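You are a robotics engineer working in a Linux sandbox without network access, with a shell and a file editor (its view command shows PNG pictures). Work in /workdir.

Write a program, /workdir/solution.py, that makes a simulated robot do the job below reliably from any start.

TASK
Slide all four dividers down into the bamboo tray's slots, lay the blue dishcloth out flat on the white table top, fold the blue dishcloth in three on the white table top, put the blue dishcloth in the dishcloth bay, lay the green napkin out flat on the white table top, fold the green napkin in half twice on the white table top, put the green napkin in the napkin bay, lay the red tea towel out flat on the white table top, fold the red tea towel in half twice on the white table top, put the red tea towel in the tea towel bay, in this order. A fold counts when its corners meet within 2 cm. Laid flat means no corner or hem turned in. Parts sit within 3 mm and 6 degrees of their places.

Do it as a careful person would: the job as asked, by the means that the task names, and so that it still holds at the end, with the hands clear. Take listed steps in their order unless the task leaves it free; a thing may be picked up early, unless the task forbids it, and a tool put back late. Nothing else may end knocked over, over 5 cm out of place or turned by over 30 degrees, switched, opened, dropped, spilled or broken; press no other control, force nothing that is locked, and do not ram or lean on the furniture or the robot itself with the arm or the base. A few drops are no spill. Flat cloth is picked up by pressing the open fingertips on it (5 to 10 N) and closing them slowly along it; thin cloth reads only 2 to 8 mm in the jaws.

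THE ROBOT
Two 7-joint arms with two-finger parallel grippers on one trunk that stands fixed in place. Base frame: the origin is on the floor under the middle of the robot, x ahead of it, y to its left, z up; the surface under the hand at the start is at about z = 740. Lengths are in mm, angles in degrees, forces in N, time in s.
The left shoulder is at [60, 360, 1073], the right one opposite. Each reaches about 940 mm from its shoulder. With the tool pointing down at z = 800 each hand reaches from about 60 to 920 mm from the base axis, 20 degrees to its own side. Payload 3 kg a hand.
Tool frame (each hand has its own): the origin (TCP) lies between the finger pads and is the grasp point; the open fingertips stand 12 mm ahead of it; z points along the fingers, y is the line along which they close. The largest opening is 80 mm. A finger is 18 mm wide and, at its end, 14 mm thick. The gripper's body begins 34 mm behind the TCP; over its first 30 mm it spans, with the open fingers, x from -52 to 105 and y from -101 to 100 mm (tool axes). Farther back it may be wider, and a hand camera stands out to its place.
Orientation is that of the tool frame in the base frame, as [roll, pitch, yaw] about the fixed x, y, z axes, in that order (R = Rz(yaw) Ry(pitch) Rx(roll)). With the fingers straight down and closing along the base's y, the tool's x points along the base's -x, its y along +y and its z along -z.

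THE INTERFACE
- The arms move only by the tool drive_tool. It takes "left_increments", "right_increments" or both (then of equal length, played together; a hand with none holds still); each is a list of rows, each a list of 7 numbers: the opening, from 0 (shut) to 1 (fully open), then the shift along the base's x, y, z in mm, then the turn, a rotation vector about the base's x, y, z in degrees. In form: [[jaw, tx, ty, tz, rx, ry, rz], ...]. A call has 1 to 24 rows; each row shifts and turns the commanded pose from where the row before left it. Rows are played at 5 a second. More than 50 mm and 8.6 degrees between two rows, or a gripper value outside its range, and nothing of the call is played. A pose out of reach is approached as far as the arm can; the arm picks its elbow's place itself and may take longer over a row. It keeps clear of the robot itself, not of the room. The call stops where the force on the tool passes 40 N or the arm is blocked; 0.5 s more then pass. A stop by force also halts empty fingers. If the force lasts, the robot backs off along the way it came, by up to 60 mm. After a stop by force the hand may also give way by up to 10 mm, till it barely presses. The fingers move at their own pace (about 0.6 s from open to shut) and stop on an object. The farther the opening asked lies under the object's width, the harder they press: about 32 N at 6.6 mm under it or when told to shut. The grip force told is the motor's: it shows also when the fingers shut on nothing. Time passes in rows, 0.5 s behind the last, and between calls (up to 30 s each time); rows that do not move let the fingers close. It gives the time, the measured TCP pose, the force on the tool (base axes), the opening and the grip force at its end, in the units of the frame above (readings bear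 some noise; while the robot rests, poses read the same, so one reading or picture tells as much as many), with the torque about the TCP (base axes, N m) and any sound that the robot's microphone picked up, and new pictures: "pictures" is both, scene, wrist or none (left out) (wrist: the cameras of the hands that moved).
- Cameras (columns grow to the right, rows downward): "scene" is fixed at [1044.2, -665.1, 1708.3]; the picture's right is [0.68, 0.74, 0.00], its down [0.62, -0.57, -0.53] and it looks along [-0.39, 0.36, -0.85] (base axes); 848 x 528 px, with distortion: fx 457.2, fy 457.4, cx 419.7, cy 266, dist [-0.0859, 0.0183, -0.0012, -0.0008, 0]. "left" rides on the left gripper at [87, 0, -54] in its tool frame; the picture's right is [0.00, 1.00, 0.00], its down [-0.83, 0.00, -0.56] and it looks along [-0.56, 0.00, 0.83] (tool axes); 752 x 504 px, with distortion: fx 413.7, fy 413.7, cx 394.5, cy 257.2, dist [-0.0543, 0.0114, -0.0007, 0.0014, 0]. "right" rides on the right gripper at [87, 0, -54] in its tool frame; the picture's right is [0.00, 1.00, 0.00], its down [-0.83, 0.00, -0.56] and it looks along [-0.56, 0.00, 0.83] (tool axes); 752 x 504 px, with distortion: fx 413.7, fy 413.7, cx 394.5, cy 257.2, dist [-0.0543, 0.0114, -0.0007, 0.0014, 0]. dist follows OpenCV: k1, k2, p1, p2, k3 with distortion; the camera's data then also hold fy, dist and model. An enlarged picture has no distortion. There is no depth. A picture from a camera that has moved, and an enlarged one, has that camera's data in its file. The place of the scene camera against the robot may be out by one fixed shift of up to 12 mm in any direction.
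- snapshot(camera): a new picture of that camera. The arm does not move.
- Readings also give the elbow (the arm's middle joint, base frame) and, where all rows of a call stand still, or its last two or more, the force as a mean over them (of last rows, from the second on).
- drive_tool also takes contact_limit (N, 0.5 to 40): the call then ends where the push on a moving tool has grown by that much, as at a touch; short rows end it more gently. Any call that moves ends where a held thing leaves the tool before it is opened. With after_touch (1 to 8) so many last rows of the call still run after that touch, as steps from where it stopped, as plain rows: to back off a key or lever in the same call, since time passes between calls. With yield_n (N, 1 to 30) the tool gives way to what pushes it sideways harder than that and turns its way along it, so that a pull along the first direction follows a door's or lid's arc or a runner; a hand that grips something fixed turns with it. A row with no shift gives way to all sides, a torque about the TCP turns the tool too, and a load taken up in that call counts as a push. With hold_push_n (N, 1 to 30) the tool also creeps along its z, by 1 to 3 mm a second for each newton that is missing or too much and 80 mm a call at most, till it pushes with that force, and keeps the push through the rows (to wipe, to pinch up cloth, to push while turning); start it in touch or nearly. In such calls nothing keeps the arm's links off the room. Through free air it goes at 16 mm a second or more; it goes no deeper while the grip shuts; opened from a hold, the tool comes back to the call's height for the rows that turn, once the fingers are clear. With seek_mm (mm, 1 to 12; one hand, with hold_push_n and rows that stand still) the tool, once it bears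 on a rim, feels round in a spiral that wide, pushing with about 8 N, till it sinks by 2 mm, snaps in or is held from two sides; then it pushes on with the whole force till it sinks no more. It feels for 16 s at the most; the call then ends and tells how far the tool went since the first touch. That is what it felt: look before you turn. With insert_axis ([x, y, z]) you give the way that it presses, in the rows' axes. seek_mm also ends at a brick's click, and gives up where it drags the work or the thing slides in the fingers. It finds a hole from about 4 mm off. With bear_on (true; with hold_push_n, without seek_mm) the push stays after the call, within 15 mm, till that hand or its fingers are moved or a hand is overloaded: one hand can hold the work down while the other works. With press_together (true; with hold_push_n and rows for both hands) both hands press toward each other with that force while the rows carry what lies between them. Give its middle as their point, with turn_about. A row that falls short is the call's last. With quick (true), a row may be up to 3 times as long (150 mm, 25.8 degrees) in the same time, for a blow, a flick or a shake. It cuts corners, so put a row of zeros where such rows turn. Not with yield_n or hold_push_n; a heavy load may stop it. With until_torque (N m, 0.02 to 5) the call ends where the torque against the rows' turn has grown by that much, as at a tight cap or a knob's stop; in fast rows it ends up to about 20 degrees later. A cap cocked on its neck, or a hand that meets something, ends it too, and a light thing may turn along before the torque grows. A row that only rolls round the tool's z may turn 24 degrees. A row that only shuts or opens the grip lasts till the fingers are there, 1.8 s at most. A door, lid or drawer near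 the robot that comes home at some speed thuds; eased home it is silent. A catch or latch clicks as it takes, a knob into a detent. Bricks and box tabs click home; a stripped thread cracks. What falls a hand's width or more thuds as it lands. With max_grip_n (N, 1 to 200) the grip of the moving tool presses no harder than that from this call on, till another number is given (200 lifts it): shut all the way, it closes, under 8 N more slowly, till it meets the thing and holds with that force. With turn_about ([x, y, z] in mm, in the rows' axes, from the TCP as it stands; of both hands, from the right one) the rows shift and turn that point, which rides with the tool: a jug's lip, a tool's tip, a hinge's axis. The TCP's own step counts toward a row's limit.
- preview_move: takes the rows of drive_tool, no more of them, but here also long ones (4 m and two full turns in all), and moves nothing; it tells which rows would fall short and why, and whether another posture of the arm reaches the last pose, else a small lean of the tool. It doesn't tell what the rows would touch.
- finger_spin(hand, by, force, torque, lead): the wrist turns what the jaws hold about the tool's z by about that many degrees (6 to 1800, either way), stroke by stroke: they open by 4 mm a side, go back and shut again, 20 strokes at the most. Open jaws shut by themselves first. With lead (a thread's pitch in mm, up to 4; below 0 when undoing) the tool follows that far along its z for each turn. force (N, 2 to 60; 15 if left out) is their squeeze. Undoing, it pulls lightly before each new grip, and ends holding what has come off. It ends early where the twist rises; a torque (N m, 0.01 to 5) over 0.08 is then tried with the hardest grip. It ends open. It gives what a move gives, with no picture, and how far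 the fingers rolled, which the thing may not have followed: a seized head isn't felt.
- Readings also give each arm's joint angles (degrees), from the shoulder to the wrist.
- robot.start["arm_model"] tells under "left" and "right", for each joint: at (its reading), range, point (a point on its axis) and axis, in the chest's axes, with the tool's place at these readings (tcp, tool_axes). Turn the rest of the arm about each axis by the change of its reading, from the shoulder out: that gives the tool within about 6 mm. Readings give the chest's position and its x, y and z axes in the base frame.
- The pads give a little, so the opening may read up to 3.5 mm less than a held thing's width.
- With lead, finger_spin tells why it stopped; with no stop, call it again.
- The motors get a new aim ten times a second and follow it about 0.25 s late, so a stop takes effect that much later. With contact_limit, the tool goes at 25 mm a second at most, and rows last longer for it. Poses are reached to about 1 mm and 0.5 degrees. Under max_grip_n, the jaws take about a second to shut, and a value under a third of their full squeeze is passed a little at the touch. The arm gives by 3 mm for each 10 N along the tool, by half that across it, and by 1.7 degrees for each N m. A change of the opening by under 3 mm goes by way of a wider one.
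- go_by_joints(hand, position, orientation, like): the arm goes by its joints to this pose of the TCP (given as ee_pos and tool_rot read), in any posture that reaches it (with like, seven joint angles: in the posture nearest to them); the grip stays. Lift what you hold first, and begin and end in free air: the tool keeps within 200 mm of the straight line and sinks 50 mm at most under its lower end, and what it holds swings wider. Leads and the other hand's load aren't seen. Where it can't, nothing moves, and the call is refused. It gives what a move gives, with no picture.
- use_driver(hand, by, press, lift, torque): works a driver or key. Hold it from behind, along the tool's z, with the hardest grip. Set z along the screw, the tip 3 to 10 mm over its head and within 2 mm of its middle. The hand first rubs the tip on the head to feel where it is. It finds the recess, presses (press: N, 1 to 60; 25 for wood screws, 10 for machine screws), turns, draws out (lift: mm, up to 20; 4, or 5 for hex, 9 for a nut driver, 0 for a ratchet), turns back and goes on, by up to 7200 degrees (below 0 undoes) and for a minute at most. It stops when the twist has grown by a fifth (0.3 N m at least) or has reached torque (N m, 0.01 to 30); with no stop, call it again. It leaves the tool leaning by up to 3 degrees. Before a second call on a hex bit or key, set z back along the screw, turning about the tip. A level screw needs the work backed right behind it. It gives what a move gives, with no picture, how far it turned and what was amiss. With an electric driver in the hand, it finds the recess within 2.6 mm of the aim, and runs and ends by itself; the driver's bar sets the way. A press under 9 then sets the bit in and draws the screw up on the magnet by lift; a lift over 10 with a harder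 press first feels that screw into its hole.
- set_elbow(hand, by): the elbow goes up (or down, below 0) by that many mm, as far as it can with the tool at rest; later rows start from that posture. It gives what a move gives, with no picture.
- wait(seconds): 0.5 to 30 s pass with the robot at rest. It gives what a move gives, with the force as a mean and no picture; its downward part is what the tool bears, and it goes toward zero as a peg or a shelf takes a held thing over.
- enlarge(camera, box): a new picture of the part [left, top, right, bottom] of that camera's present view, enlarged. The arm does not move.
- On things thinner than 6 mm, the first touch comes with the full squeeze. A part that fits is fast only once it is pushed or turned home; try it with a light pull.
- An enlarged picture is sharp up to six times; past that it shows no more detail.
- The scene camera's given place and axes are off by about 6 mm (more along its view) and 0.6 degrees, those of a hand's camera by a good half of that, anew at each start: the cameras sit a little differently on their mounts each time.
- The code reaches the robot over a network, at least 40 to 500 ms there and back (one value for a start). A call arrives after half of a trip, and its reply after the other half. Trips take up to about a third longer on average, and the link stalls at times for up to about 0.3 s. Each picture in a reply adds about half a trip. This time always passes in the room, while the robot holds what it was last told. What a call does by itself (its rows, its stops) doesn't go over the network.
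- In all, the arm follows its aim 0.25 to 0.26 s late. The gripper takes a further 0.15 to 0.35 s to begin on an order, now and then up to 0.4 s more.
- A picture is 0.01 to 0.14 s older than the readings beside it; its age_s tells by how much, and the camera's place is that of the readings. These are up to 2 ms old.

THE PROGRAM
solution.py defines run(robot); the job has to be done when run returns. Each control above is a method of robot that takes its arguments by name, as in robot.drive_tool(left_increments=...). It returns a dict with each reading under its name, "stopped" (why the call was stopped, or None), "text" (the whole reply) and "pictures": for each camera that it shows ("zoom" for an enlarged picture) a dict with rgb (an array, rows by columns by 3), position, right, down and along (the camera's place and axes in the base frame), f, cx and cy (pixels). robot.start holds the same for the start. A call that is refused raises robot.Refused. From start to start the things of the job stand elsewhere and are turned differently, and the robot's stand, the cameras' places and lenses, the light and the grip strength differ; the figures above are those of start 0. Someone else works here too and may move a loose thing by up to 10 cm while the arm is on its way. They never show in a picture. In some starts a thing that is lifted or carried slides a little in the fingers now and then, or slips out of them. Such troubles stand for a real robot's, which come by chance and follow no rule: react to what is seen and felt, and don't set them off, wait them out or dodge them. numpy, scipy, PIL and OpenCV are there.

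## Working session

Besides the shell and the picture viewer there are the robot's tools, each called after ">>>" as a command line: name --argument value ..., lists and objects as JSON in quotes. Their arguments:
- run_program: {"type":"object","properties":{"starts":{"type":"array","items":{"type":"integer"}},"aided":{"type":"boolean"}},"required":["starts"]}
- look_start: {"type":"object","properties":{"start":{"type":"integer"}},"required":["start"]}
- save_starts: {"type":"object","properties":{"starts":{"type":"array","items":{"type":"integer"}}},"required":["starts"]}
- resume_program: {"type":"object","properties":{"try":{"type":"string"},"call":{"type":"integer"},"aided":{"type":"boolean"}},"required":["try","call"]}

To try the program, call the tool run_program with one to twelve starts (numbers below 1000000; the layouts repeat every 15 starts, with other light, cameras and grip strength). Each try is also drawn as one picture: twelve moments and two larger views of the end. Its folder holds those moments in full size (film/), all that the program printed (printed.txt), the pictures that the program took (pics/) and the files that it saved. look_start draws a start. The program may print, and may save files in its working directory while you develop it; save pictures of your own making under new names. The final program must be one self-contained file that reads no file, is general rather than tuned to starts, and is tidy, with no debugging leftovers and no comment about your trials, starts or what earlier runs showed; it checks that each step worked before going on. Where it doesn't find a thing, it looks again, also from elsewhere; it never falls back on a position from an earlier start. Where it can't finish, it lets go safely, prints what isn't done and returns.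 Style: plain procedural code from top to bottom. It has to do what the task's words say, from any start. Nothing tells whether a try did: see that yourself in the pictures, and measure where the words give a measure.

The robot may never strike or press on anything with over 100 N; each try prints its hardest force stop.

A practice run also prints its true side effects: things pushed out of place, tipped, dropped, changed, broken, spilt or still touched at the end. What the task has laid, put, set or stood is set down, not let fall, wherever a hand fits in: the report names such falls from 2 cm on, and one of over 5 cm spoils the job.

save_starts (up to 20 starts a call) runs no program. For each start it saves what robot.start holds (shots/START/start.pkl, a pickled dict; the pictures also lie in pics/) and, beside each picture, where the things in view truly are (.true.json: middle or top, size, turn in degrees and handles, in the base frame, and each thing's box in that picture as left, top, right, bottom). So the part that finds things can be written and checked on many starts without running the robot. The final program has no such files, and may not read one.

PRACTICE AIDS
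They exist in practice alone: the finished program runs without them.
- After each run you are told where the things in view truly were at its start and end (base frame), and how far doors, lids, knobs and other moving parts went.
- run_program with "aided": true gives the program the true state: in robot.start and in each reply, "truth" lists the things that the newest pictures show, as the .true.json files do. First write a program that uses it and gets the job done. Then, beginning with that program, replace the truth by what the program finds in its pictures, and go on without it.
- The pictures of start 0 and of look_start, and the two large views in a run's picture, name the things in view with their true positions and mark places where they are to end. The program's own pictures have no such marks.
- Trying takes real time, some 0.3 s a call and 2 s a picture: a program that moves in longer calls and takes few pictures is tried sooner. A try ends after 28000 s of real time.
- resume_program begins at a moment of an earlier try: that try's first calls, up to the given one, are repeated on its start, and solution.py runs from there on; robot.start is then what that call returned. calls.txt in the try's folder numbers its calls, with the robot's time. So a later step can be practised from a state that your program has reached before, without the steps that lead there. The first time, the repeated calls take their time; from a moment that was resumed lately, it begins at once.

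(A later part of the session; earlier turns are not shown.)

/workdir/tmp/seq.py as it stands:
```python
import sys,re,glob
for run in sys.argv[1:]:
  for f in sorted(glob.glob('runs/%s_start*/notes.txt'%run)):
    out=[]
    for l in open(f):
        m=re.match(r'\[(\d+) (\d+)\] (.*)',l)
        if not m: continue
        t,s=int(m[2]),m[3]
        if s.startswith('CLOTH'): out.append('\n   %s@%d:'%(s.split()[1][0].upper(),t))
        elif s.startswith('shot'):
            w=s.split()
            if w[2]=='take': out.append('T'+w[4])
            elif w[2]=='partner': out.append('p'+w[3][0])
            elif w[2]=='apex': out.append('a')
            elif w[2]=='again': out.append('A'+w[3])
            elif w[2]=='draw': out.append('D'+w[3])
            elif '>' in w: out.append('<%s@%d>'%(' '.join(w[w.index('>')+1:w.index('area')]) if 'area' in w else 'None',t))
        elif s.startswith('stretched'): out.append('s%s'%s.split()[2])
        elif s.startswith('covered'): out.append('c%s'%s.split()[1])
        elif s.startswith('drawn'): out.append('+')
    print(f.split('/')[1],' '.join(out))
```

View /workdir/tmp/m.png

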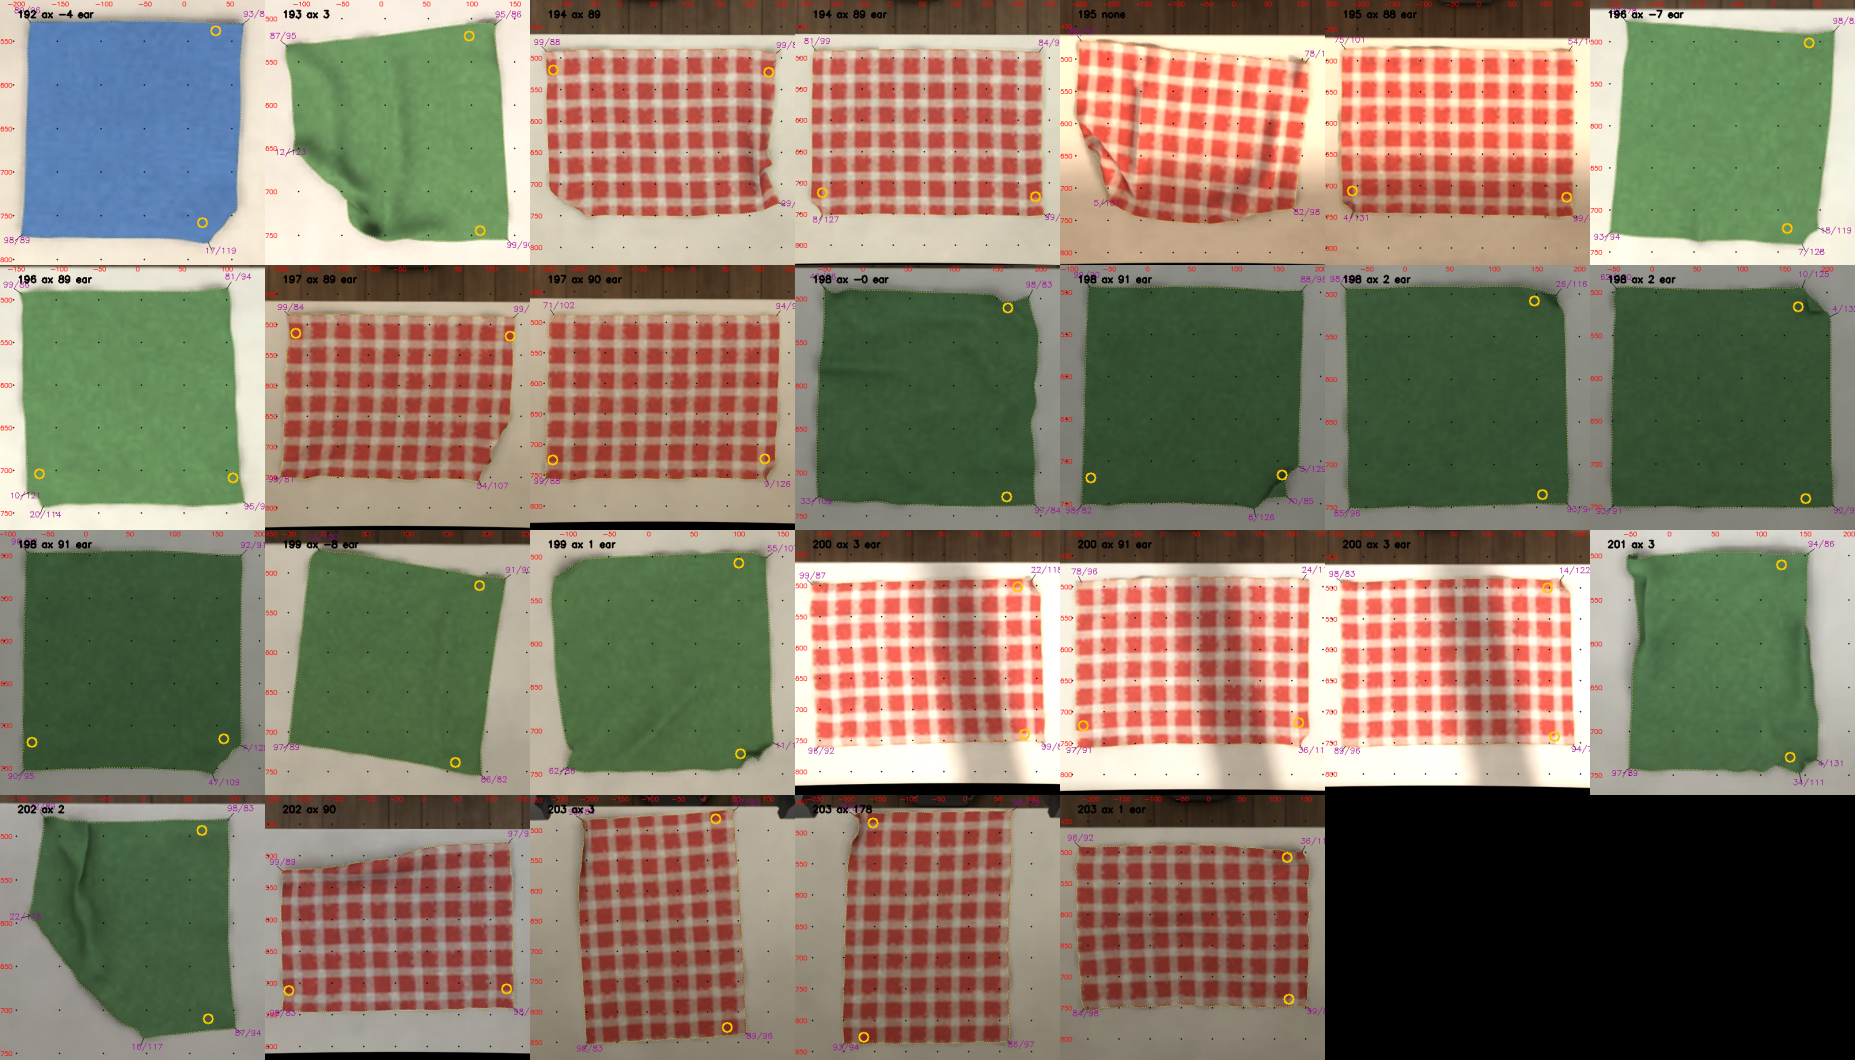

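>>> run_program --starts '[204,205,206,207,208,209,210,211,212,213,214,215]'

```text
start 204: the program ran to its end; ended at 1749 s after 695 calls; force stops 6, the hardest at 40 N; side effects: none; picture: runs/041_start204/film.png
truly, at the start (base frame, mm): tray divider middle [658.0, -6.0, 760.0], turned 97.0 degrees; tray divider middle [600.0, -85.0, 760.0], turned -89.0 degrees; tray divider middle [865.0, -127.0, 760.0], turned 106.0 degrees; tray divider middle [730.0, -85.0, 760.0], turned -93.0 degrees; blue dishcloth middle [555.0, 194.0, 754.0]; white table top top [820.0, -100.0, 740.0], turned -90.0 degrees; dishcloth bay top [575.0, -455.0, 745.0], turned -90.0 degrees; green napkin middle [791.0, 194.0, 757.0]; napkin bay top [725.0, -455.0, 745.0], turned -90.0 degrees; red tea towel middle [705.0, 430.0, 760.0]; tea towel bay top [902.0, -455.0, 745.0], turned -90.0 degrees
truly, at the end (base frame, mm): tray divider middle [636.0, -456.0, 765.0], turned 90.0 degrees; tray divider middle [509.0, -455.0, 765.0], turned -90.0 degrees; tray divider middle [990.0, -457.0, 765.0], turned 90.0 degrees; tray divider middle [810.0, -456.0, 765.0], turned -90.0 degrees; blue dishcloth middle [574.0, -465.0, 755.0]; white table top top [820.0, -100.0, 740.0], turned -90.0 degrees; dishcloth bay top [573.0, -455.0, 745.0], turned -90.0 degrees; green napkin middle [714.0, -464.0, 748.0]; napkin bay top [723.0, -456.0, 745.0], turned -90.0 degrees; red tea towel middle [894.0, -452.0, 749.0]; tea towel bay top [899.0, -456.0, 745.0], turned -90.0 degrees; bamboo drawer tray middle [749.0, -456.0, 763.0], turned -90.0 degrees

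start 205: the program ran to its end; ended at 1323 s after 552 calls; force stops 7, the hardest at 40 N; side effects: none; picture: runs/041_start205/film.png
truly, at the start (base frame, mm): tray divider middle [531.0, -115.0, 760.0], turned 73.0 degrees; tray divider middle [626.0, -103.0, 760.0], turned -93.0 degrees; tray divider middle [681.0, -104.0, 760.0], turned -89.0 degrees; tray divider middle [745.0, -119.0, 760.0], turned 98.0 degrees; blue dishcloth middle [570.0, 202.0, 756.0]; white table top top [820.0, -100.0, 740.0], turned -90.0 degrees; dishcloth bay top [575.0, -455.0, 745.0], turned -90.0 degrees; green napkin middle [803.0, 169.0, 753.0]; napkin bay top [725.0, -455.0, 745.0], turned -90.0 degrees; red tea towel middle [734.0, 408.0, 758.0]; tea towel bay top [902.0, -455.0, 745.0], turned -90.0 degrees; bamboo drawer tray middle [752.0, -455.0, 763.0], turned -90.0 degrees
truly, at the end (base frame, mm): tray divider middle [638.0, -457.0, 765.0], turned 90.0 degrees; tray divider middle [510.0, -457.0, 765.0], turned -90.0 degrees; tray divider middle [811.0, -456.0, 765.0], turned -90.0 degrees; tray divider middle [990.0, -456.0, 765.0], turned 90.0 degrees; blue dishcloth middle [581.0, -467.0, 757.0]; white table top top [820.0, -100.0, 740.0], turned -90.0 degrees; dishcloth bay top [574.0, -456.0, 745.0], turned -90.0 degrees; green napkin middle [719.0, -456.0, 750.0]; napkin bay top [724.0, -456.0, 745.0], turned -90.0 degrees; red tea towel middle [895.0, -458.0, 749.0]; tea towel bay top [900.0, -456.0, 745.0], turned -90.0 degrees; bamboo drawer tray middle [750.0, -456.0, 763.0], turned -90.0 degrees

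start 206: the program ran to its end; ended at 1949 s after 840 calls; force stops 11, the hardest at 50 N; side effects: none; picture: runs/041_start206/film.png
truly, at the start (base frame, mm): tray divider middle [757.0, -124.0, 760.0], turned -69.0 degrees; tray divider middle [559.0, -124.0, 760.0], turned 106.0 degrees; tray divider middle [675.0, -110.0, 760.0], turned -90.0 degrees; tray divider middle [643.0, -96.0, 760.0], turned -91.0 degrees; blue dishcloth middle [570.0, 202.0, 756.0]; white table top top [820.0, -100.0, 740.0], turned -90.0 degrees; dishcloth bay top [575.0, -455.0, 745.0], turned -90.0 degrees; green napkin middle [791.0, 194.0, 757.0]; napkin bay top [725.0, -455.0, 745.0], turned -90.0 degrees; red tea towel middle [743.0, 432.0, 761.0]; tea towel bay top [902.0, -455.0, 745.0], turned -90.0 degrees; bamboo drawer tray middle [752.0, -455.0, 763.0], turned -90.0 degrees
truly, at the end (base frame, mm): tray divider middle [992.0, -452.0, 765.0], turned -90.0 degrees; tray divider middle [511.0, -454.0, 765.0], turned 90.0 degrees; tray divider middle [812.0, -453.0, 765.0], turned -90.0 degrees; tray divider middle [639.0, -454.0, 765.0], turned -90.0 degrees; blue dishcloth middle [581.0, -472.0, 757.0]; white table top top [820.0, -100.0, 740.0], turned -90.0 degrees; dishcloth bay top [575.0, -454.0, 745.0], turned -90.0 degrees; green napkin middle [724.0, -457.0, 748.0]; napkin bay top [725.0, -453.0, 745.0], turned -90.0 degrees; red tea towel middle [537.0, 51.0, 738.0]; tea towel bay top [902.0, -452.0, 745.0], turned -90.0 degrees; bamboo drawer tray middle [752.0, -453.0, 763.0], turned -90.0 degrees

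start 207: the program ran to its end; ended at 1995 s after 850 calls; force stops 8, the hardest at 40 N; side effects: none; picture: runs/041_start207/film.png
truly, at the start (base frame, mm): tray divider middle [561.0, -186.0, 760.0], turned -83.0 degrees; tray divider middle [617.0, -148.0, 760.0], turned -91.0 degrees; tray divider middle [664.0, -155.0, 760.0], turned -95.0 degrees; tray divider middle [851.0, -221.0, 760.0], turned -108.0 degrees; blue dishcloth middle [554.0, 93.0, 755.0]; white table top top [820.0, -200.0, 740.0], turned -90.0 degrees; dishcloth bay top [575.0, -555.0, 745.0], turned -90.0 degrees; green napkin middle [811.0, 87.0, 756.0]; napkin bay top [725.0, -555.0, 745.0], turned -90.0 degrees; red tea towel middle [661.0, 354.0, 760.0]; tea towel bay top [902.0, -555.0, 745.0], turned -90.0 degrees; bamboo drawer tray middle [752.0, -555.0, 763.0], turned -90.0 degrees
truly, at the end (base frame, mm): tray divider middle [510.0, -555.0, 765.0], turned -90.0 degrees; tray divider middle [637.0, -555.0, 765.0], turned -90.0 degrees; tray divider middle [810.0, -554.0, 765.0], turned -90.0 degrees; tray divider middle [990.0, -554.0, 765.0], turned -90.0 degrees; blue dishcloth middle [578.0, -562.0, 757.0]; dishcloth bay top [574.0, -554.0, 745.0], turned -90.0 degrees; green napkin middle [635.0, -50.0, 748.0]; napkin bay top [724.0, -554.0, 745.0], turned -90.0 degrees; red tea towel middle [661.0, 354.0, 760.0]; tea towel bay top [900.0, -554.0, 745.0], turned -90.0 degrees

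start 208: the program ran to its end; ended at 1761 s after 717 calls; force stops 1, the hardest at 40 N; side effects: none; picture: runs/041_start208/film.png
truly, at the start (base frame, mm): tray divider middle [510.0, -120.0, 760.0], turned -90.0 degrees; tray divider middle [598.0, -109.0, 760.0], turned 68.0 degrees; tray divider middle [475.0, -126.0, 760.0], turned -92.0 degrees; tray divider middle [700.0, -131.0, 760.0], turned -91.0 degrees; blue dishcloth middle [585.0, 197.0, 755.0]; white table top top [820.0, -100.0, 740.0], turned -90.0 degrees; dishcloth bay top [575.0, -455.0, 745.0], turned -90.0 degrees; green napkin middle [835.0, 185.0, 758.0]; napkin bay top [725.0, -455.0, 745.0], turned -90.0 degrees; red tea towel middle [695.0, 436.0, 759.0]; tea towel bay top [902.0, -455.0, 745.0], turned -90.0 degrees; bamboo drawer tray middle [752.0, -455.0, 763.0], turned -90.0 degrees
truly, at the end (base frame, mm): tray divider middle [512.0, -456.0, 765.0], turned -90.0 degrees; tray divider middle [639.0, -456.0, 765.0], turned 90.0 degrees; tray divider middle [813.0, -455.0, 765.0], turned -90.0 degrees; tray divider middle [993.0, -455.0, 765.0], turned -90.0 degrees; blue dishcloth middle [579.0, -466.0, 755.0]; white table top top [820.0, -100.0, 740.0], turned -90.0 degrees; dishcloth bay top [576.0, -455.0, 745.0], turned -90.0 degrees; green napkin middle [726.0, -460.0, 748.0]; napkin bay top [726.0, -455.0, 745.0], turned -90.0 degrees; red tea towel middle [906.0, -460.0, 749.0]; tea towel bay top [903.0, -455.0, 745.0], turned -90.0 degrees; bamboo drawer tray middle [753.0, -455.0, 763.0], turned -90.0 degrees

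start 209: the program ran to its end; ended at 1984 s after 780 calls; force stops 5, the hardest at 40 N; side effects: none; picture: runs/041_start209/film.png
truly, at the start (base frame, mm): tray divider middle [502.0, -123.0, 760.0], turned -88.0 degrees; tray divider middle [639.0, -80.0, 760.0], turned -67.0 degrees; tray divider middle [867.0, -73.0, 760.0], turned -89.0 degrees; tray divider middle [770.0, -101.0, 760.0], turned -83.0 degrees; blue dishcloth middle [570.0, 202.0, 756.0]; white table top top [820.0, -100.0, 740.0], turned -90.0 degrees; dishcloth bay top [575.0, -455.0, 745.0], turned -90.0 degrees; green napkin middle [816.0, 187.0, 756.0]; napkin bay top [725.0, -455.0, 745.0], turned -90.0 degrees; red tea towel middle [675.0, 426.0, 759.0]; tea towel bay top [902.0, -455.0, 745.0], turned -90.0 degrees
truly, at the end (base frame, mm): tray divider middle [511.0, -454.0, 765.0], turned -89.0 degrees; tray divider middle [638.0, -452.0, 765.0], turned -89.0 degrees; tray divider middle [991.0, -445.0, 765.0], turned -89.0 degrees; tray divider middle [812.0, -448.0, 765.0], turned -89.0 degrees; blue dishcloth middle [576.0, -475.0, 755.0]; white table top top [820.0, -100.0, 740.0], turned -90.0 degrees; dishcloth bay top [575.0, -453.0, 745.0], turned -89.0 degrees; green napkin middle [520.0, 31.0, 738.0]; napkin bay top [725.0, -450.0, 745.0], turned -89.0 degrees; red tea towel middle [675.0, 426.0, 759.0]; tea towel bay top [901.0, -447.0, 745.0], turned -89.0 degrees

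start 210: the program ran to its end; ended at 1950 s after 802 calls; force stops 5, the hardest at 40 N; side effects: none; picture: runs/041_start210/film.png
truly, at the start (base frame, mm): tray divider middle [514.0, -163.0, 760.0], turned -85.0 degrees; tray divider middle [582.0, -229.0, 760.0], turned -83.0 degrees; tray divider middle [654.0, -225.0, 760.0], turned -91.0 degrees; tray divider middle [829.0, -235.0, 760.0], turned 128.0 degrees; blue dishcloth middle [560.0, 104.0, 755.0]; white table top top [820.0, -200.0, 740.0], turned -90.0 degrees; dishcloth bay top [575.0, -555.0, 745.0], turned -90.0 degrees; green napkin middle [815.0, 99.0, 756.0]; napkin bay top [725.0, -555.0, 745.0], turned -90.0 degrees; red tea towel middle [696.0, 326.0, 766.0]; tea towel bay top [902.0, -555.0, 745.0], turned -90.0 degrees; bamboo drawer tray middle [752.0, -555.0, 763.0], turned -90.0 degrees
truly, at the end (base frame, mm): tray divider middle [809.0, -553.0, 765.0], turned -90.0 degrees; tray divider middle [508.0, -555.0, 765.0], turned -89.0 degrees; tray divider middle [635.0, -554.0, 765.0], turned -90.0 degrees; tray divider middle [988.0, -551.0, 765.0], turned 90.0 degrees; blue dishcloth middle [574.0, -569.0, 757.0]; white table top top [820.0, -200.0, 740.0], turned -90.0 degrees; dishcloth bay top [572.0, -554.0, 745.0], turned -90.0 degrees; green napkin middle [531.0, -54.0, 732.0]; napkin bay top [722.0, -553.0, 745.0], turned -90.0 degrees; red tea towel middle [696.0, 326.0, 766.0]; tea towel bay top [898.0, -551.0, 745.0], turned -90.0 degrees

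start 211: the program ran to its end; ended at 1956 s after 704 calls; force stops 3, the hardest at 49 N; side effects: none; picture: runs/041_start211/film.png
truly, at the start (base frame, mm): tray divider middle [525.0, -196.0, 760.0], turned 85.0 degrees; tray divider middle [595.0, -228.0, 760.0], turned -86.0 degrees; tray divider middle [659.0, -128.0, 760.0], turned -90.0 degrees; tray divider middle [874.0, -220.0, 760.0], turned 86.0 degrees; blue dishcloth middle [569.0, 85.0, 755.0]; white table top top [820.0, -200.0, 740.0], turned -90.0 degrees; dishcloth bay top [575.0, -555.0, 745.0], turned -90.0 degrees; green napkin middle [833.0, 88.0, 758.0]; napkin bay top [725.0, -555.0, 745.0], turned -90.0 degrees; red tea towel middle [669.0, 342.0, 758.0]; tea towel bay top [902.0, -555.0, 745.0], turned -90.0 degrees; bamboo drawer tray middle [752.0, -555.0, 763.0], turned -90.0 degrees
truly, at the end (base frame, mm): tray divider middle [512.0, -556.0, 765.0], turned 90.0 degrees; tray divider middle [639.0, -556.0, 765.0], turned -90.0 degrees; tray divider middle [813.0, -555.0, 765.0], turned -90.0 degrees; tray divider middle [993.0, -555.0, 765.0], turned 90.0 degrees; blue dishcloth middle [578.0, -566.0, 759.0]; white table top top [820.0, -200.0, 740.0], turned -90.0 degrees; dishcloth bay top [576.0, -555.0, 745.0], turned -90.0 degrees; green napkin middle [680.0, -50.0, 745.0]; napkin bay top [726.0, -555.0, 745.0], turned -90.0 degrees; red tea towel middle [669.0, 342.0, 758.0]; tea towel bay top [902.0, -555.0, 745.0], turned -90.0 degrees

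start 212: the program ran to its end; ended at 1587 s after 683 calls; force stops 5, the hardest at 40 N; side effects: none; picture: runs/041_start212/film.png
truly, at the start (base frame, mm): tray divider middle [552.0, -233.0, 760.0], turned -100.0 degrees; tray divider middle [643.0, -226.0, 760.0], turned -91.0 degrees; tray divider middle [706.0, -232.0, 760.0], turned -77.0 degrees; tray divider middle [844.0, -189.0, 760.0], turned 68.0 degrees; blue dishcloth middle [557.0, 93.0, 754.0]; white table top top [820.0, -200.0, 740.0], turned -90.0 degrees; dishcloth bay top [575.0, -555.0, 745.0], turned -90.0 degrees; green napkin middle [814.0, 87.0, 755.0]; napkin bay top [725.0, -555.0, 745.0], turned -90.0 degrees; red tea towel middle [684.0, 306.0, 759.0]; tea towel bay top [902.0, -555.0, 745.0], turned -90.0 degrees; bamboo drawer tray middle [752.0, -555.0, 763.0], turned -90.0 degrees
truly, at the end (base frame, mm): tray divider middle [508.0, -558.0, 765.0], turned -90.0 degrees; tray divider middle [635.0, -558.0, 765.0], turned -90.0 degrees; tray divider middle [809.0, -556.0, 765.0], turned -90.0 degrees; tray divider middle [989.0, -555.0, 765.0], turned 90.0 degrees; blue dishcloth middle [566.0, -576.0, 756.0]; white table top top [820.0, -200.0, 740.0], turned -90.0 degrees; dishcloth bay top [572.0, -558.0, 745.0], turned -90.0 degrees; green napkin middle [722.0, -562.0, 748.0]; napkin bay top [722.0, -557.0, 745.0], turned -90.0 degrees; red tea towel middle [897.0, -554.0, 749.0]; tea towel bay top [899.0, -556.0, 745.0], turned -90.0 degrees

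start 213: the program ran to its end; ended at 1927 s after 789 calls; force stops 4, the hardest at 40 N; side effects: none; picture: runs/041_start213/film.png
truly, at the start (base frame, mm): tray divider middle [541.0, -120.0, 760.0], turned -78.0 degrees; tray divider middle [614.0, -92.0, 760.0], turned -92.0 degrees; tray divider middle [669.0, -19.0, 760.0], turned 87.0 degrees; tray divider middle [838.0, -93.0, 760.0], turned -64.0 degrees; blue dishcloth middle [570.0, 202.0, 756.0]; white table top top [820.0, -100.0, 740.0], turned -90.0 degrees; dishcloth bay top [575.0, -455.0, 745.0], turned -90.0 degrees; green napkin middle [791.0, 194.0, 757.0]; napkin bay top [725.0, -455.0, 745.0], turned -90.0 degrees; red tea towel middle [697.0, 456.0, 760.0]; tea towel bay top [902.0, -455.0, 745.0], turned -90.0 degrees
truly, at the end (base frame, mm): tray divider middle [516.0, -452.0, 765.0], turned -90.0 degrees; tray divider middle [643.0, -453.0, 765.0], turned -90.0 degrees; tray divider middle [816.0, -453.0, 765.0], turned 90.0 degrees; tray divider middle [996.0, -453.0, 765.0], turned -90.0 degrees; blue dishcloth middle [581.0, -464.0, 755.0]; white table top top [820.0, -100.0, 740.0], turned -90.0 degrees; dishcloth bay top [579.0, -452.0, 745.0], turned -90.0 degrees; green napkin middle [618.0, 51.0, 741.0]; napkin bay top [729.0, -453.0, 745.0], turned -90.0 degrees; red tea towel middle [697.0, 456.0, 760.0]; tea towel bay top [906.0, -453.0, 745.0], turned -90.0 degrees

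start 214: the program ran to its end; ended at 1061 s after 460 calls; force stops 3, the hardest at 40 N; side effects: none; picture: runs/041_start214/film.png
truly, at the start (base frame, mm): tray divider middle [543.0, -125.0, 760.0], turned 101.0 degrees; tray divider middle [653.0, -8.0, 760.0], turned -85.0 degrees; tray divider middle [880.0, -132.0, 760.0], turned 75.0 degrees; tray divider middle [764.0, -117.0, 760.0], turned -99.0 degrees; blue dishcloth middle [558.0, 220.0, 754.0]; white table top top [820.0, -100.0, 740.0], turned -90.0 degrees; dishcloth bay top [575.0, -455.0, 745.0], turned -90.0 degrees; green napkin middle [827.0, 188.0, 755.0]; napkin bay top [725.0, -455.0, 745.0], turned -90.0 degrees; red tea towel middle [676.0, 466.0, 760.0]; tea towel bay top [902.0, -455.0, 745.0], turned -90.0 degrees; bamboo drawer tray middle [752.0, -455.0, 763.0], turned -90.0 degrees
truly, at the end (base frame, mm): tray divider middle [511.0, -455.0, 765.0], turned 91.0 degrees; tray divider middle [638.0, -454.0, 765.0], turned -89.0 degrees; tray divider middle [992.0, -450.0, 765.0], turned 91.0 degrees; tray divider middle [811.0, -452.0, 765.0], turned -89.0 degrees; blue dishcloth middle [579.0, -467.0, 755.0]; white table top top [820.0, -100.0, 740.0], turned -90.0 degrees; dishcloth bay top [575.0, -454.0, 745.0], turned -89.0 degrees; green napkin middle [724.0, -464.0, 749.0]; napkin bay top [725.0, -453.0, 745.0], turned -89.0 degrees; red tea towel middle [902.0, -456.0, 749.0]; tea towel bay top [901.0, -451.0, 745.0], turned -89.0 degrees; bamboo drawer tray middle [751.0, -452.0, 763.0], turned -89.0 degrees

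start 215: the program ran to its end; ended at 1134 s after 498 calls; force stops 6, the hardest at 40 N; side effects: none; picture: runs/041_start215/film.png
truly, at the start (base frame, mm): tray divider middle [511.0, -106.0, 760.0], turned -91.0 degrees; tray divider middle [818.0, -99.0, 760.0], turned 80.0 degrees; tray divider middle [674.0, -126.0, 760.0], turned -80.0 degrees; tray divider middle [758.0, -97.0, 760.0], turned -88.0 degrees; blue dishcloth middle [561.0, 207.0, 754.0]; white table top top [820.0, -100.0, 740.0], turned -90.0 degrees; dishcloth bay top [575.0, -455.0, 745.0], turned -90.0 degrees; green napkin middle [839.0, 221.0, 756.0]; napkin bay top [725.0, -455.0, 745.0], turned -90.0 degrees; red tea towel middle [704.0, 440.0, 760.0]; tea towel bay top [902.0, -455.0, 745.0], turned -90.0 degrees; bamboo drawer tray middle [752.0, -455.0, 763.0], turned -90.0 degrees
truly, at the end (base frame, mm): tray divider middle [510.0, -453.0, 765.0], turned -90.0 degrees; tray divider middle [991.0, -454.0, 765.0], turned 90.0 degrees; tray divider middle [638.0, -453.0, 765.0], turned -90.0 degrees; tray divider middle [811.0, -453.0, 765.0], turned -90.0 degrees; blue dishcloth middle [576.0, -467.0, 755.0]; white table top top [820.0, -100.0, 740.0], turned -90.0 degrees; dishcloth bay top [574.0, -453.0, 745.0], turned -90.0 degrees; green napkin middle [722.0, -458.0, 749.0]; napkin bay top [724.0, -453.0, 745.0], turned -90.0 degrees; red tea towel middle [900.0, -457.0, 749.0]; tea towel bay top [901.0, -453.0, 745.0], turned -90.0 degrees; bamboo drawer tray middle [751.0, -453.0, 763.0], turned -90.0 degrees
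```

```bash
cd /workdir && cp solution.py old/solution_041.py && python3 tmp/seq.py 041; for d in runs/041_start*; do tail -1 $d/calls.log | cut -c1-30; done; grep -l Traceback runs/041_start*/notes.txt; grep -H -E "NOT |Not done|short " runs/041_start*/notes.txt | cut -c1-200
```

```text
041_start204 
   B@192: T0.45 pF s334 a s0 pF s335 a s177 c1.0 D0.71 + <flat@384> <folded@407> <crumpled@443> T0.37 pF pT s323 a s169 c1.0 D0.64 + A0.95 s222 c1.0 D0.76 + <flat@636> <crumpled@662> T0.36 pF s279 a s181 c1.0 D0.74 + <flat@780> <folded@806> <in its bay@840> 
   G@843: T0.28 pF s324 a s171 c0.29 pF s291 a s181 c0.96 D0.62 + <flat@1039> <folded once@1063> <folded@1114> <in its bay@1150> 
   R@1153: T0.20 pF s302 c0.19 pT s427 a s155 c0.51 T0.37 pF s375 pF s432 a s306 c1.0 D0.82 + A1.00 s340 c1.0 D0.71 + A1.02 s217 c1.0 D0.85 + D0.97 + D1.01 + <flat@1597> <folded once@1628> <folded@1678> <in its bay@1721>
041_start205 
   B@174: T0.45 pF s334 a a s168 c1.0 D0.77 + <flat@337> <folded@362> <in its bay@392> 
   G@395: T0.21 pF s325 a s197 c1.0 D0.73 + <flat@506> <folded once@528> <folded@576> <crumpled@610> T0.27 pF pB s274 a s202 c0.83 D0.64 + T0.72 s196 c0.95 D0.62 + <flat@810> <folded once@834> <folded once@850> <folded@892> <in its bay@929> 
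   R@932: T0.21 pF s429 a s190 c0.76 T0.47 s431 a s223 c1.0 D0.71 + D0.86 + A0.86 s363 c1.0 D0.77 + <flat@1189> <folded once@1213> <folded@1256> <in its bay@1299>
041_start206 
   B@235: T0.45 pF s333 a s180 c1.0 D0.76 + <flat@368> <crumpled@393> T0.35 pF s333 a s179 c1.0 D0.72 + <flat@504> <folded@528> <in its bay@556> 
   G@559: T0.22 pF s334 a s171 c0.45 pB s269 a s172 c1.0 D0.72 + <flat@742> <folded once@765> <folded@811> <crumpled@845> T0.27 pF pT s231 c0.04 pF s251 pB pB s287 a s188 c0.98 D0.69 + <flat@1081> <folded once@1107> <crumpled@1144> T0.28 pF s237 c0.0 pT s249 pB s275 a s176 c1.0 D0.68 + <flat@1332> <folded once@1355> <crumpled@1397> T0.18 pF s297 a s180 c1.0 D0.74 + A0.93 s205 c0.97 D0.73 + A0.97 s227 c0.96 D0.73 + A0.99 s226 c0.97 D0.74 + T0.99 s218 c0.97 D0.81 + A0.99 s225 c1.0 D0.72 + <flat@1732> <folded once@1754> <folded@1796> <in its bay@1828> 
   R@1831: T0.24 pF s434 a s308 c1.0
041_start207 
   B@219: T0.47 pF s335 a s199 c0.98 D0.75 + <flat@362> <folded@387> <in its bay@416> 
   G@420: T0.18 pF s192 c0.0 pB s275 a a s151 c1.0 D0.64 + A0.88 s203 c0.88 D0.76 + A1.02 A0.99 s209 c0.75 D0.91 + T0.96 s204 c1.0 D0.74 + A1.00 s224 c0.35 T0.30 s239 c0.0 pT s231 c0.0 pF s240 c0.0 pT s220 c0.09 pF s248 pB pB s283 T0.44 pF pB s278 a s201 c0.82 D0.77 + A0.86 s237 c0.71 D0.76 + A0.80 s217 c0.58 D0.84 + A0.85 s229 c0.85 D0.88 + T0.89 pB s309 a s214 c1.0 D0.80 + A1.01 s226 c0.55 D0.84 + A0.83 s236 c0.8 D0.81 + A0.88 s230 T0.24 pF s293 a s187 c0.16 pF s302 a s195 c0.53 D0.64 + T0.73 s199 c0.45 pT s274 a s166 c0.56
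041_start208 
   B@248: T0.45 pF s336 a a a s178 c1.0 D0.76 + <flat@428> <folded@449> <in its bay@487> 
   G@490: T0.22 pF s334 a s189 c0.37 pB pB pB s269 a s191 c0.98 D0.61 + A0.79 s210 c1.0 D0.76 + <flat@769> <folded once@797> <folded once@813> <crumpled@856> T0.27 pF s318 a s171 c0.98 D0.64 + <flat@976> <folded once@1004> <crumpled@1045> T0.35 pB s285 a s167 c1.0 D0.71 + A0.95 s230 c1.0 D0.76 + <flat@1201> <folded once@1230> <folded@1274> <in its bay@1310> 
   R@1313: T0.23 pF s434 a s328 c0.99 D0.76 + A0.99 s350 c1.0 D0.77 + A1.02 s352 c1.0 D0.76 + A1.03 s222 c1.0 D0.85 + D1.01 + D1.03 + <flat@1613> <folded once@1644> <folded@1691> <in its bay@1735>
041_start209 
   B@514: T0.45 pF s336 a s185 c1.0 D0.78 + <flat@671> <folded@699> <in its bay@733> 
   G@737: T0.20 pF s336 a s189 c0.26 pB s243 c0.16 pB s218 c0.88 D0.73 + A0.76 A0.76 A0.75 T0.75 s199 c0.91 D0.56 + A0.88 s204 c1.0 D0.75 + <flat@1156> <folded once@1182> <crumpled@1233> T0.27 T0.25 pF s227 c0.0 pT pT s190 c0.35 pF s249 pB s283 a s162 c0.9 T0.42 pF s298 a s159 c0.64 D0.55 + T0.62 pF s268 a s207 c0.58 D0.54 + T0.64 s177 c0.76 D0.51 + T0.56 pF s294 a a s172 c0.99
041_start210 
   B@317: T0.45 pF s335 a s174 c0.39 pF s322 a s188 c0.69 D0.68 + A0.91 s226 c1.0 D0.74 + <flat@598> <folded@625> <in its bay@657> 
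   G@661: T0.19 pF s335 a s196 c0.24 pB s279 a s183 c1.0 D0.68 + A0.90 s205 c0.98 D0.73 + A1.01 s223 c0.98 D0.75 + A1.00 s217 c0.98 D0.75 + T1.01 s222 c0.99 D0.78 + A0.99 s224 c0.96 D0.75 + A1.01 s228 c0.96 D0.75 + A1.01 s224 c0.97 D0.76 + T1.01 s216 c0.99 D0.79 + A0.99 s230 c0.97 D0.75 + A1.00 s222 c0.98 D0.76 + A1.00 s227 c0.98 D0.75 + T1.02 pB s265 a pB s264 a s181 c0.97 D0.70 + A0.96 s212 c1.0 D0.74 + A1.01 s225 c1.0 D0.75 + A1.00 s223 c1.0 D0.75 + T1.02 pB s288 a s181 c1.0 D0.66 + A0.96 s233 c1.0 D0.75 + A1.00 s226 c1.0
041_start211 
   B@226: T0.46 pF s336 a s202 c1.0 D0.78 + <flat@368> <folded@394> <in its bay@426> 
   G@429: T0.25 pF s331 a s193 c1.0 D0.76 + A0.94 s230 c1.0 D0.77 + <flat@614> <folded once@642> <folded once@664> <crumpled@720> T0.27 pF s287 a a s186 c0.96 D0.64 + <flat@873> <crumpled@891> A0.94 s227 c1.0 D0.76 + <flat@951> <folded once@978> <folded once@999> <folded once@1021> <crumpled@1069> T0.27 pB s279 a s195 c0.76 D0.77 + A0.83 s231 c1.0 D0.69 + <flat@1242> <flat@1265> <folded once@1292> <folded@1344> <crumpled@1381> T0.26 pF pT T0.23 pF pT T0.18 pF pT s142 pF s278 a pB pB s266 a s179 c1.0 D0.69 + A0.94 s197 c1.0 D0.73 + <flat@1850> <folded once@1882> <crumpled@1930>
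041_start212 
   B@339: T0.46 pF s332 a s192 c1.0 D0.72 + A0.88 s208 c1.0 D0.76 + <flat@527> <folded@550> <in its bay@581> 
   G@585: T0.27 pB s281 a s178 c1.0 D0.66 + A0.94 s230 c1.0 D0.72 + <flat@754> <folded once@782> <folded@824> <in its bay@856> 
   R@858: T0.23 pF s405 a s208 c1.0 D0.78 + D1.01 + <flat@978> <folded once@1011> <crumpled@1060> T0.27 pF s432 a s219 c0.9 D0.63 + A0.75 s348 c1.0 D0.77 + A1.03 s351 c1.0 D0.71 + A1.04 s221 c1.0 D0.86 + D1.03 + T1.04 s433 a s359 c0.99 D0.80 + A1.03 s344 c1.0 D0.73 + <flat@1442> <folded once@1470> <folded@1520> <in its bay@1561>
041_start213 
   B@258: T0.45 pF s338 a s176 c1.0 D0.78 + <flat@392> <crumpled@414> T0.36 pF s336 a s179 c0.18 pF s335 a s175 c0.26 pF s337 a s182 c0.25 T0.24 pF pT T0.25 pF s326 a s181 c1.0 D0.74 + <flat@850> <folded@874> <in its bay@906> 
   G@910: T0.22 pB pB s294 a s192 c1.0 D0.70 + A0.96 s228 c1.0 D0.81 + <flat@1094> <folded once@1117> <crumpled@1161> T0.27 pB pB s276 a s171 c1.0 D0.77 + <flat@1301> <folded once@1334> <crumpled@1372> T0.27 pF s163 c0.0 pB s277 a s192 c1.0 D0.69 + <flat@1532> <folded once@1557> <crumpled@1594> T0.32 pF s236 c0.33 pB s274 a s158 c0.99 D0.56 + A0.74 s233 c1.0 D0.70 + A1.03 s227 c0.98 D0.66 + A1.01 s208 c1.0 D0.77 +
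041_start214 
   B@241: T0.47 pF s336 a s203 c1.0 D0.70 + A0.85 s198 c1.0 D0.78 + <flat@426> <folded@451> <in its bay@485> 
   G@488: T0.29 pB s294 a s202 c0.94 D0.63 + A0.81 s234 c1.0 D0.75 + <flat@646> <folded once@674> <folded@713> <in its bay@746> 
   R@749: T0.19 pF s388 a s232 c0.94 D0.78 + A0.93 s360 c1.0 D0.84 + <flat@922> <folded once@947> <folded@992> <in its bay@1036>
041_start215 
   B@219: T0.47 pF s336 a a a s193 c0.98 D0.61 + A0.91 s219 c1.0 D0.76 + <flat@432> <folded@457> <in its bay@487> 
   G@489: T0.24 pB pB s298 a s191 c1.0 D0.71 + <flat@609> <folded once@636> <folded@675> <in its bay@708> 
   R@710: T0.19 pF s393 a s224 c0.82 D0.65 + T0.68 pF s433 a s338 c0.95 D0.73 + A0.92 s352 c1.0 D0.76 + <flat@984> <folded once@1012> <folded@1064> <in its bay@1107>
695 real 3117 sim 1748.8 drive
552 real 2410 sim 1323.0 drive
840 real 3708 sim 1948.9 drive
850 real 3811 sim 1994.8 drive
717 real 3079 sim 1761.2 drive
780 real 3357 sim 1983.5 drive
802 real 3154 sim 1949.5 drive
704 real 3445 sim 1955.7 drive
683 real 2718 sim 1587.0 drive
789 real 3454 sim 1926.7 drive
460 real 1844 sim 1060.6 drive
498 real 2008 sim 1133.9 drive
runs/041_start206/notes.txt:[351 798] NOT DOWN [[0.1, [0.5, 0.6, -1.0]], [2.4, [-6.5, -1.2, 3.8]]] stopped in row 16 (right hand): the force on the tool passed its limit at 50 N (the readin
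runs/041_start206/notes.txt:[595 1386] NOT DOWN [[2.6, [-0.2, -1.2, -1.0]], [1.6, [0.7, -0.9, 0.4]]] stopped in row 17 (right hand): the force on the tool passed its limit at 47 N (the readin
runs/041_start206/notes.txt:[840 1949] Not done: lay out and fold the red tea towel and put it in its bay
runs/041_start207/notes.txt:[850 1995] Not done: lay out and fold the green napkin and put it in its bay
runs/041_start207/notes.txt:[850 1995] Not done: lay out and fold the red tea towel and put it in its bay
runs/041_start209/notes.txt:[780 1984] Not done: lay out and fold the green napkin and put it in its bay
runs/041_start209/notes.txt:[780 1984] Not done: lay out and fold the red tea towel and put it in its bay
runs/041_start210/notes.txt:[802 1950] Not done: lay out and fold the green napkin and put it in its bay
runs/041_start210/notes.txt:[802 1950] Not done: lay out and fold the red tea towel and put it in its bay
runs/041_start211/notes.txt:[501 1332] NOT DOWN [[2.6, [0.3, -0.1, -0.5]], [2.1, [-9.2, 0.6, 1.1]]] stopped in row 15 (right hand): the force on the tool passed its limit at 49 N (the readin
runs/041_start211/notes.txt:[704 1956] Not done: lay out and fold the green napkin and put it in its bay
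runs/041_start211/notes.txt:[704 1956] Not done: lay out and fold the red tea towel and put it in its bay
runs/041_start212/notes.txt:[363 812] NOT DOWN [[2.9, [-0.6, -0.2, 0.2]], [2.8, [0.1, -0.2, -0.3]]] stopped in row 3 (left hand): the arm was blocked (arm near the other arm); the commanded 
runs/041_start212/notes.txt:[505 1169] short [19. 46. 57. 68.] 3
runs/041_start213/notes.txt:[789 1927] Not done: lay out and fold the green napkin and put it in its bay
runs/041_start213/notes.txt:[789 1927] Not done: lay out and fold the red tea towel and put it in its bay
```

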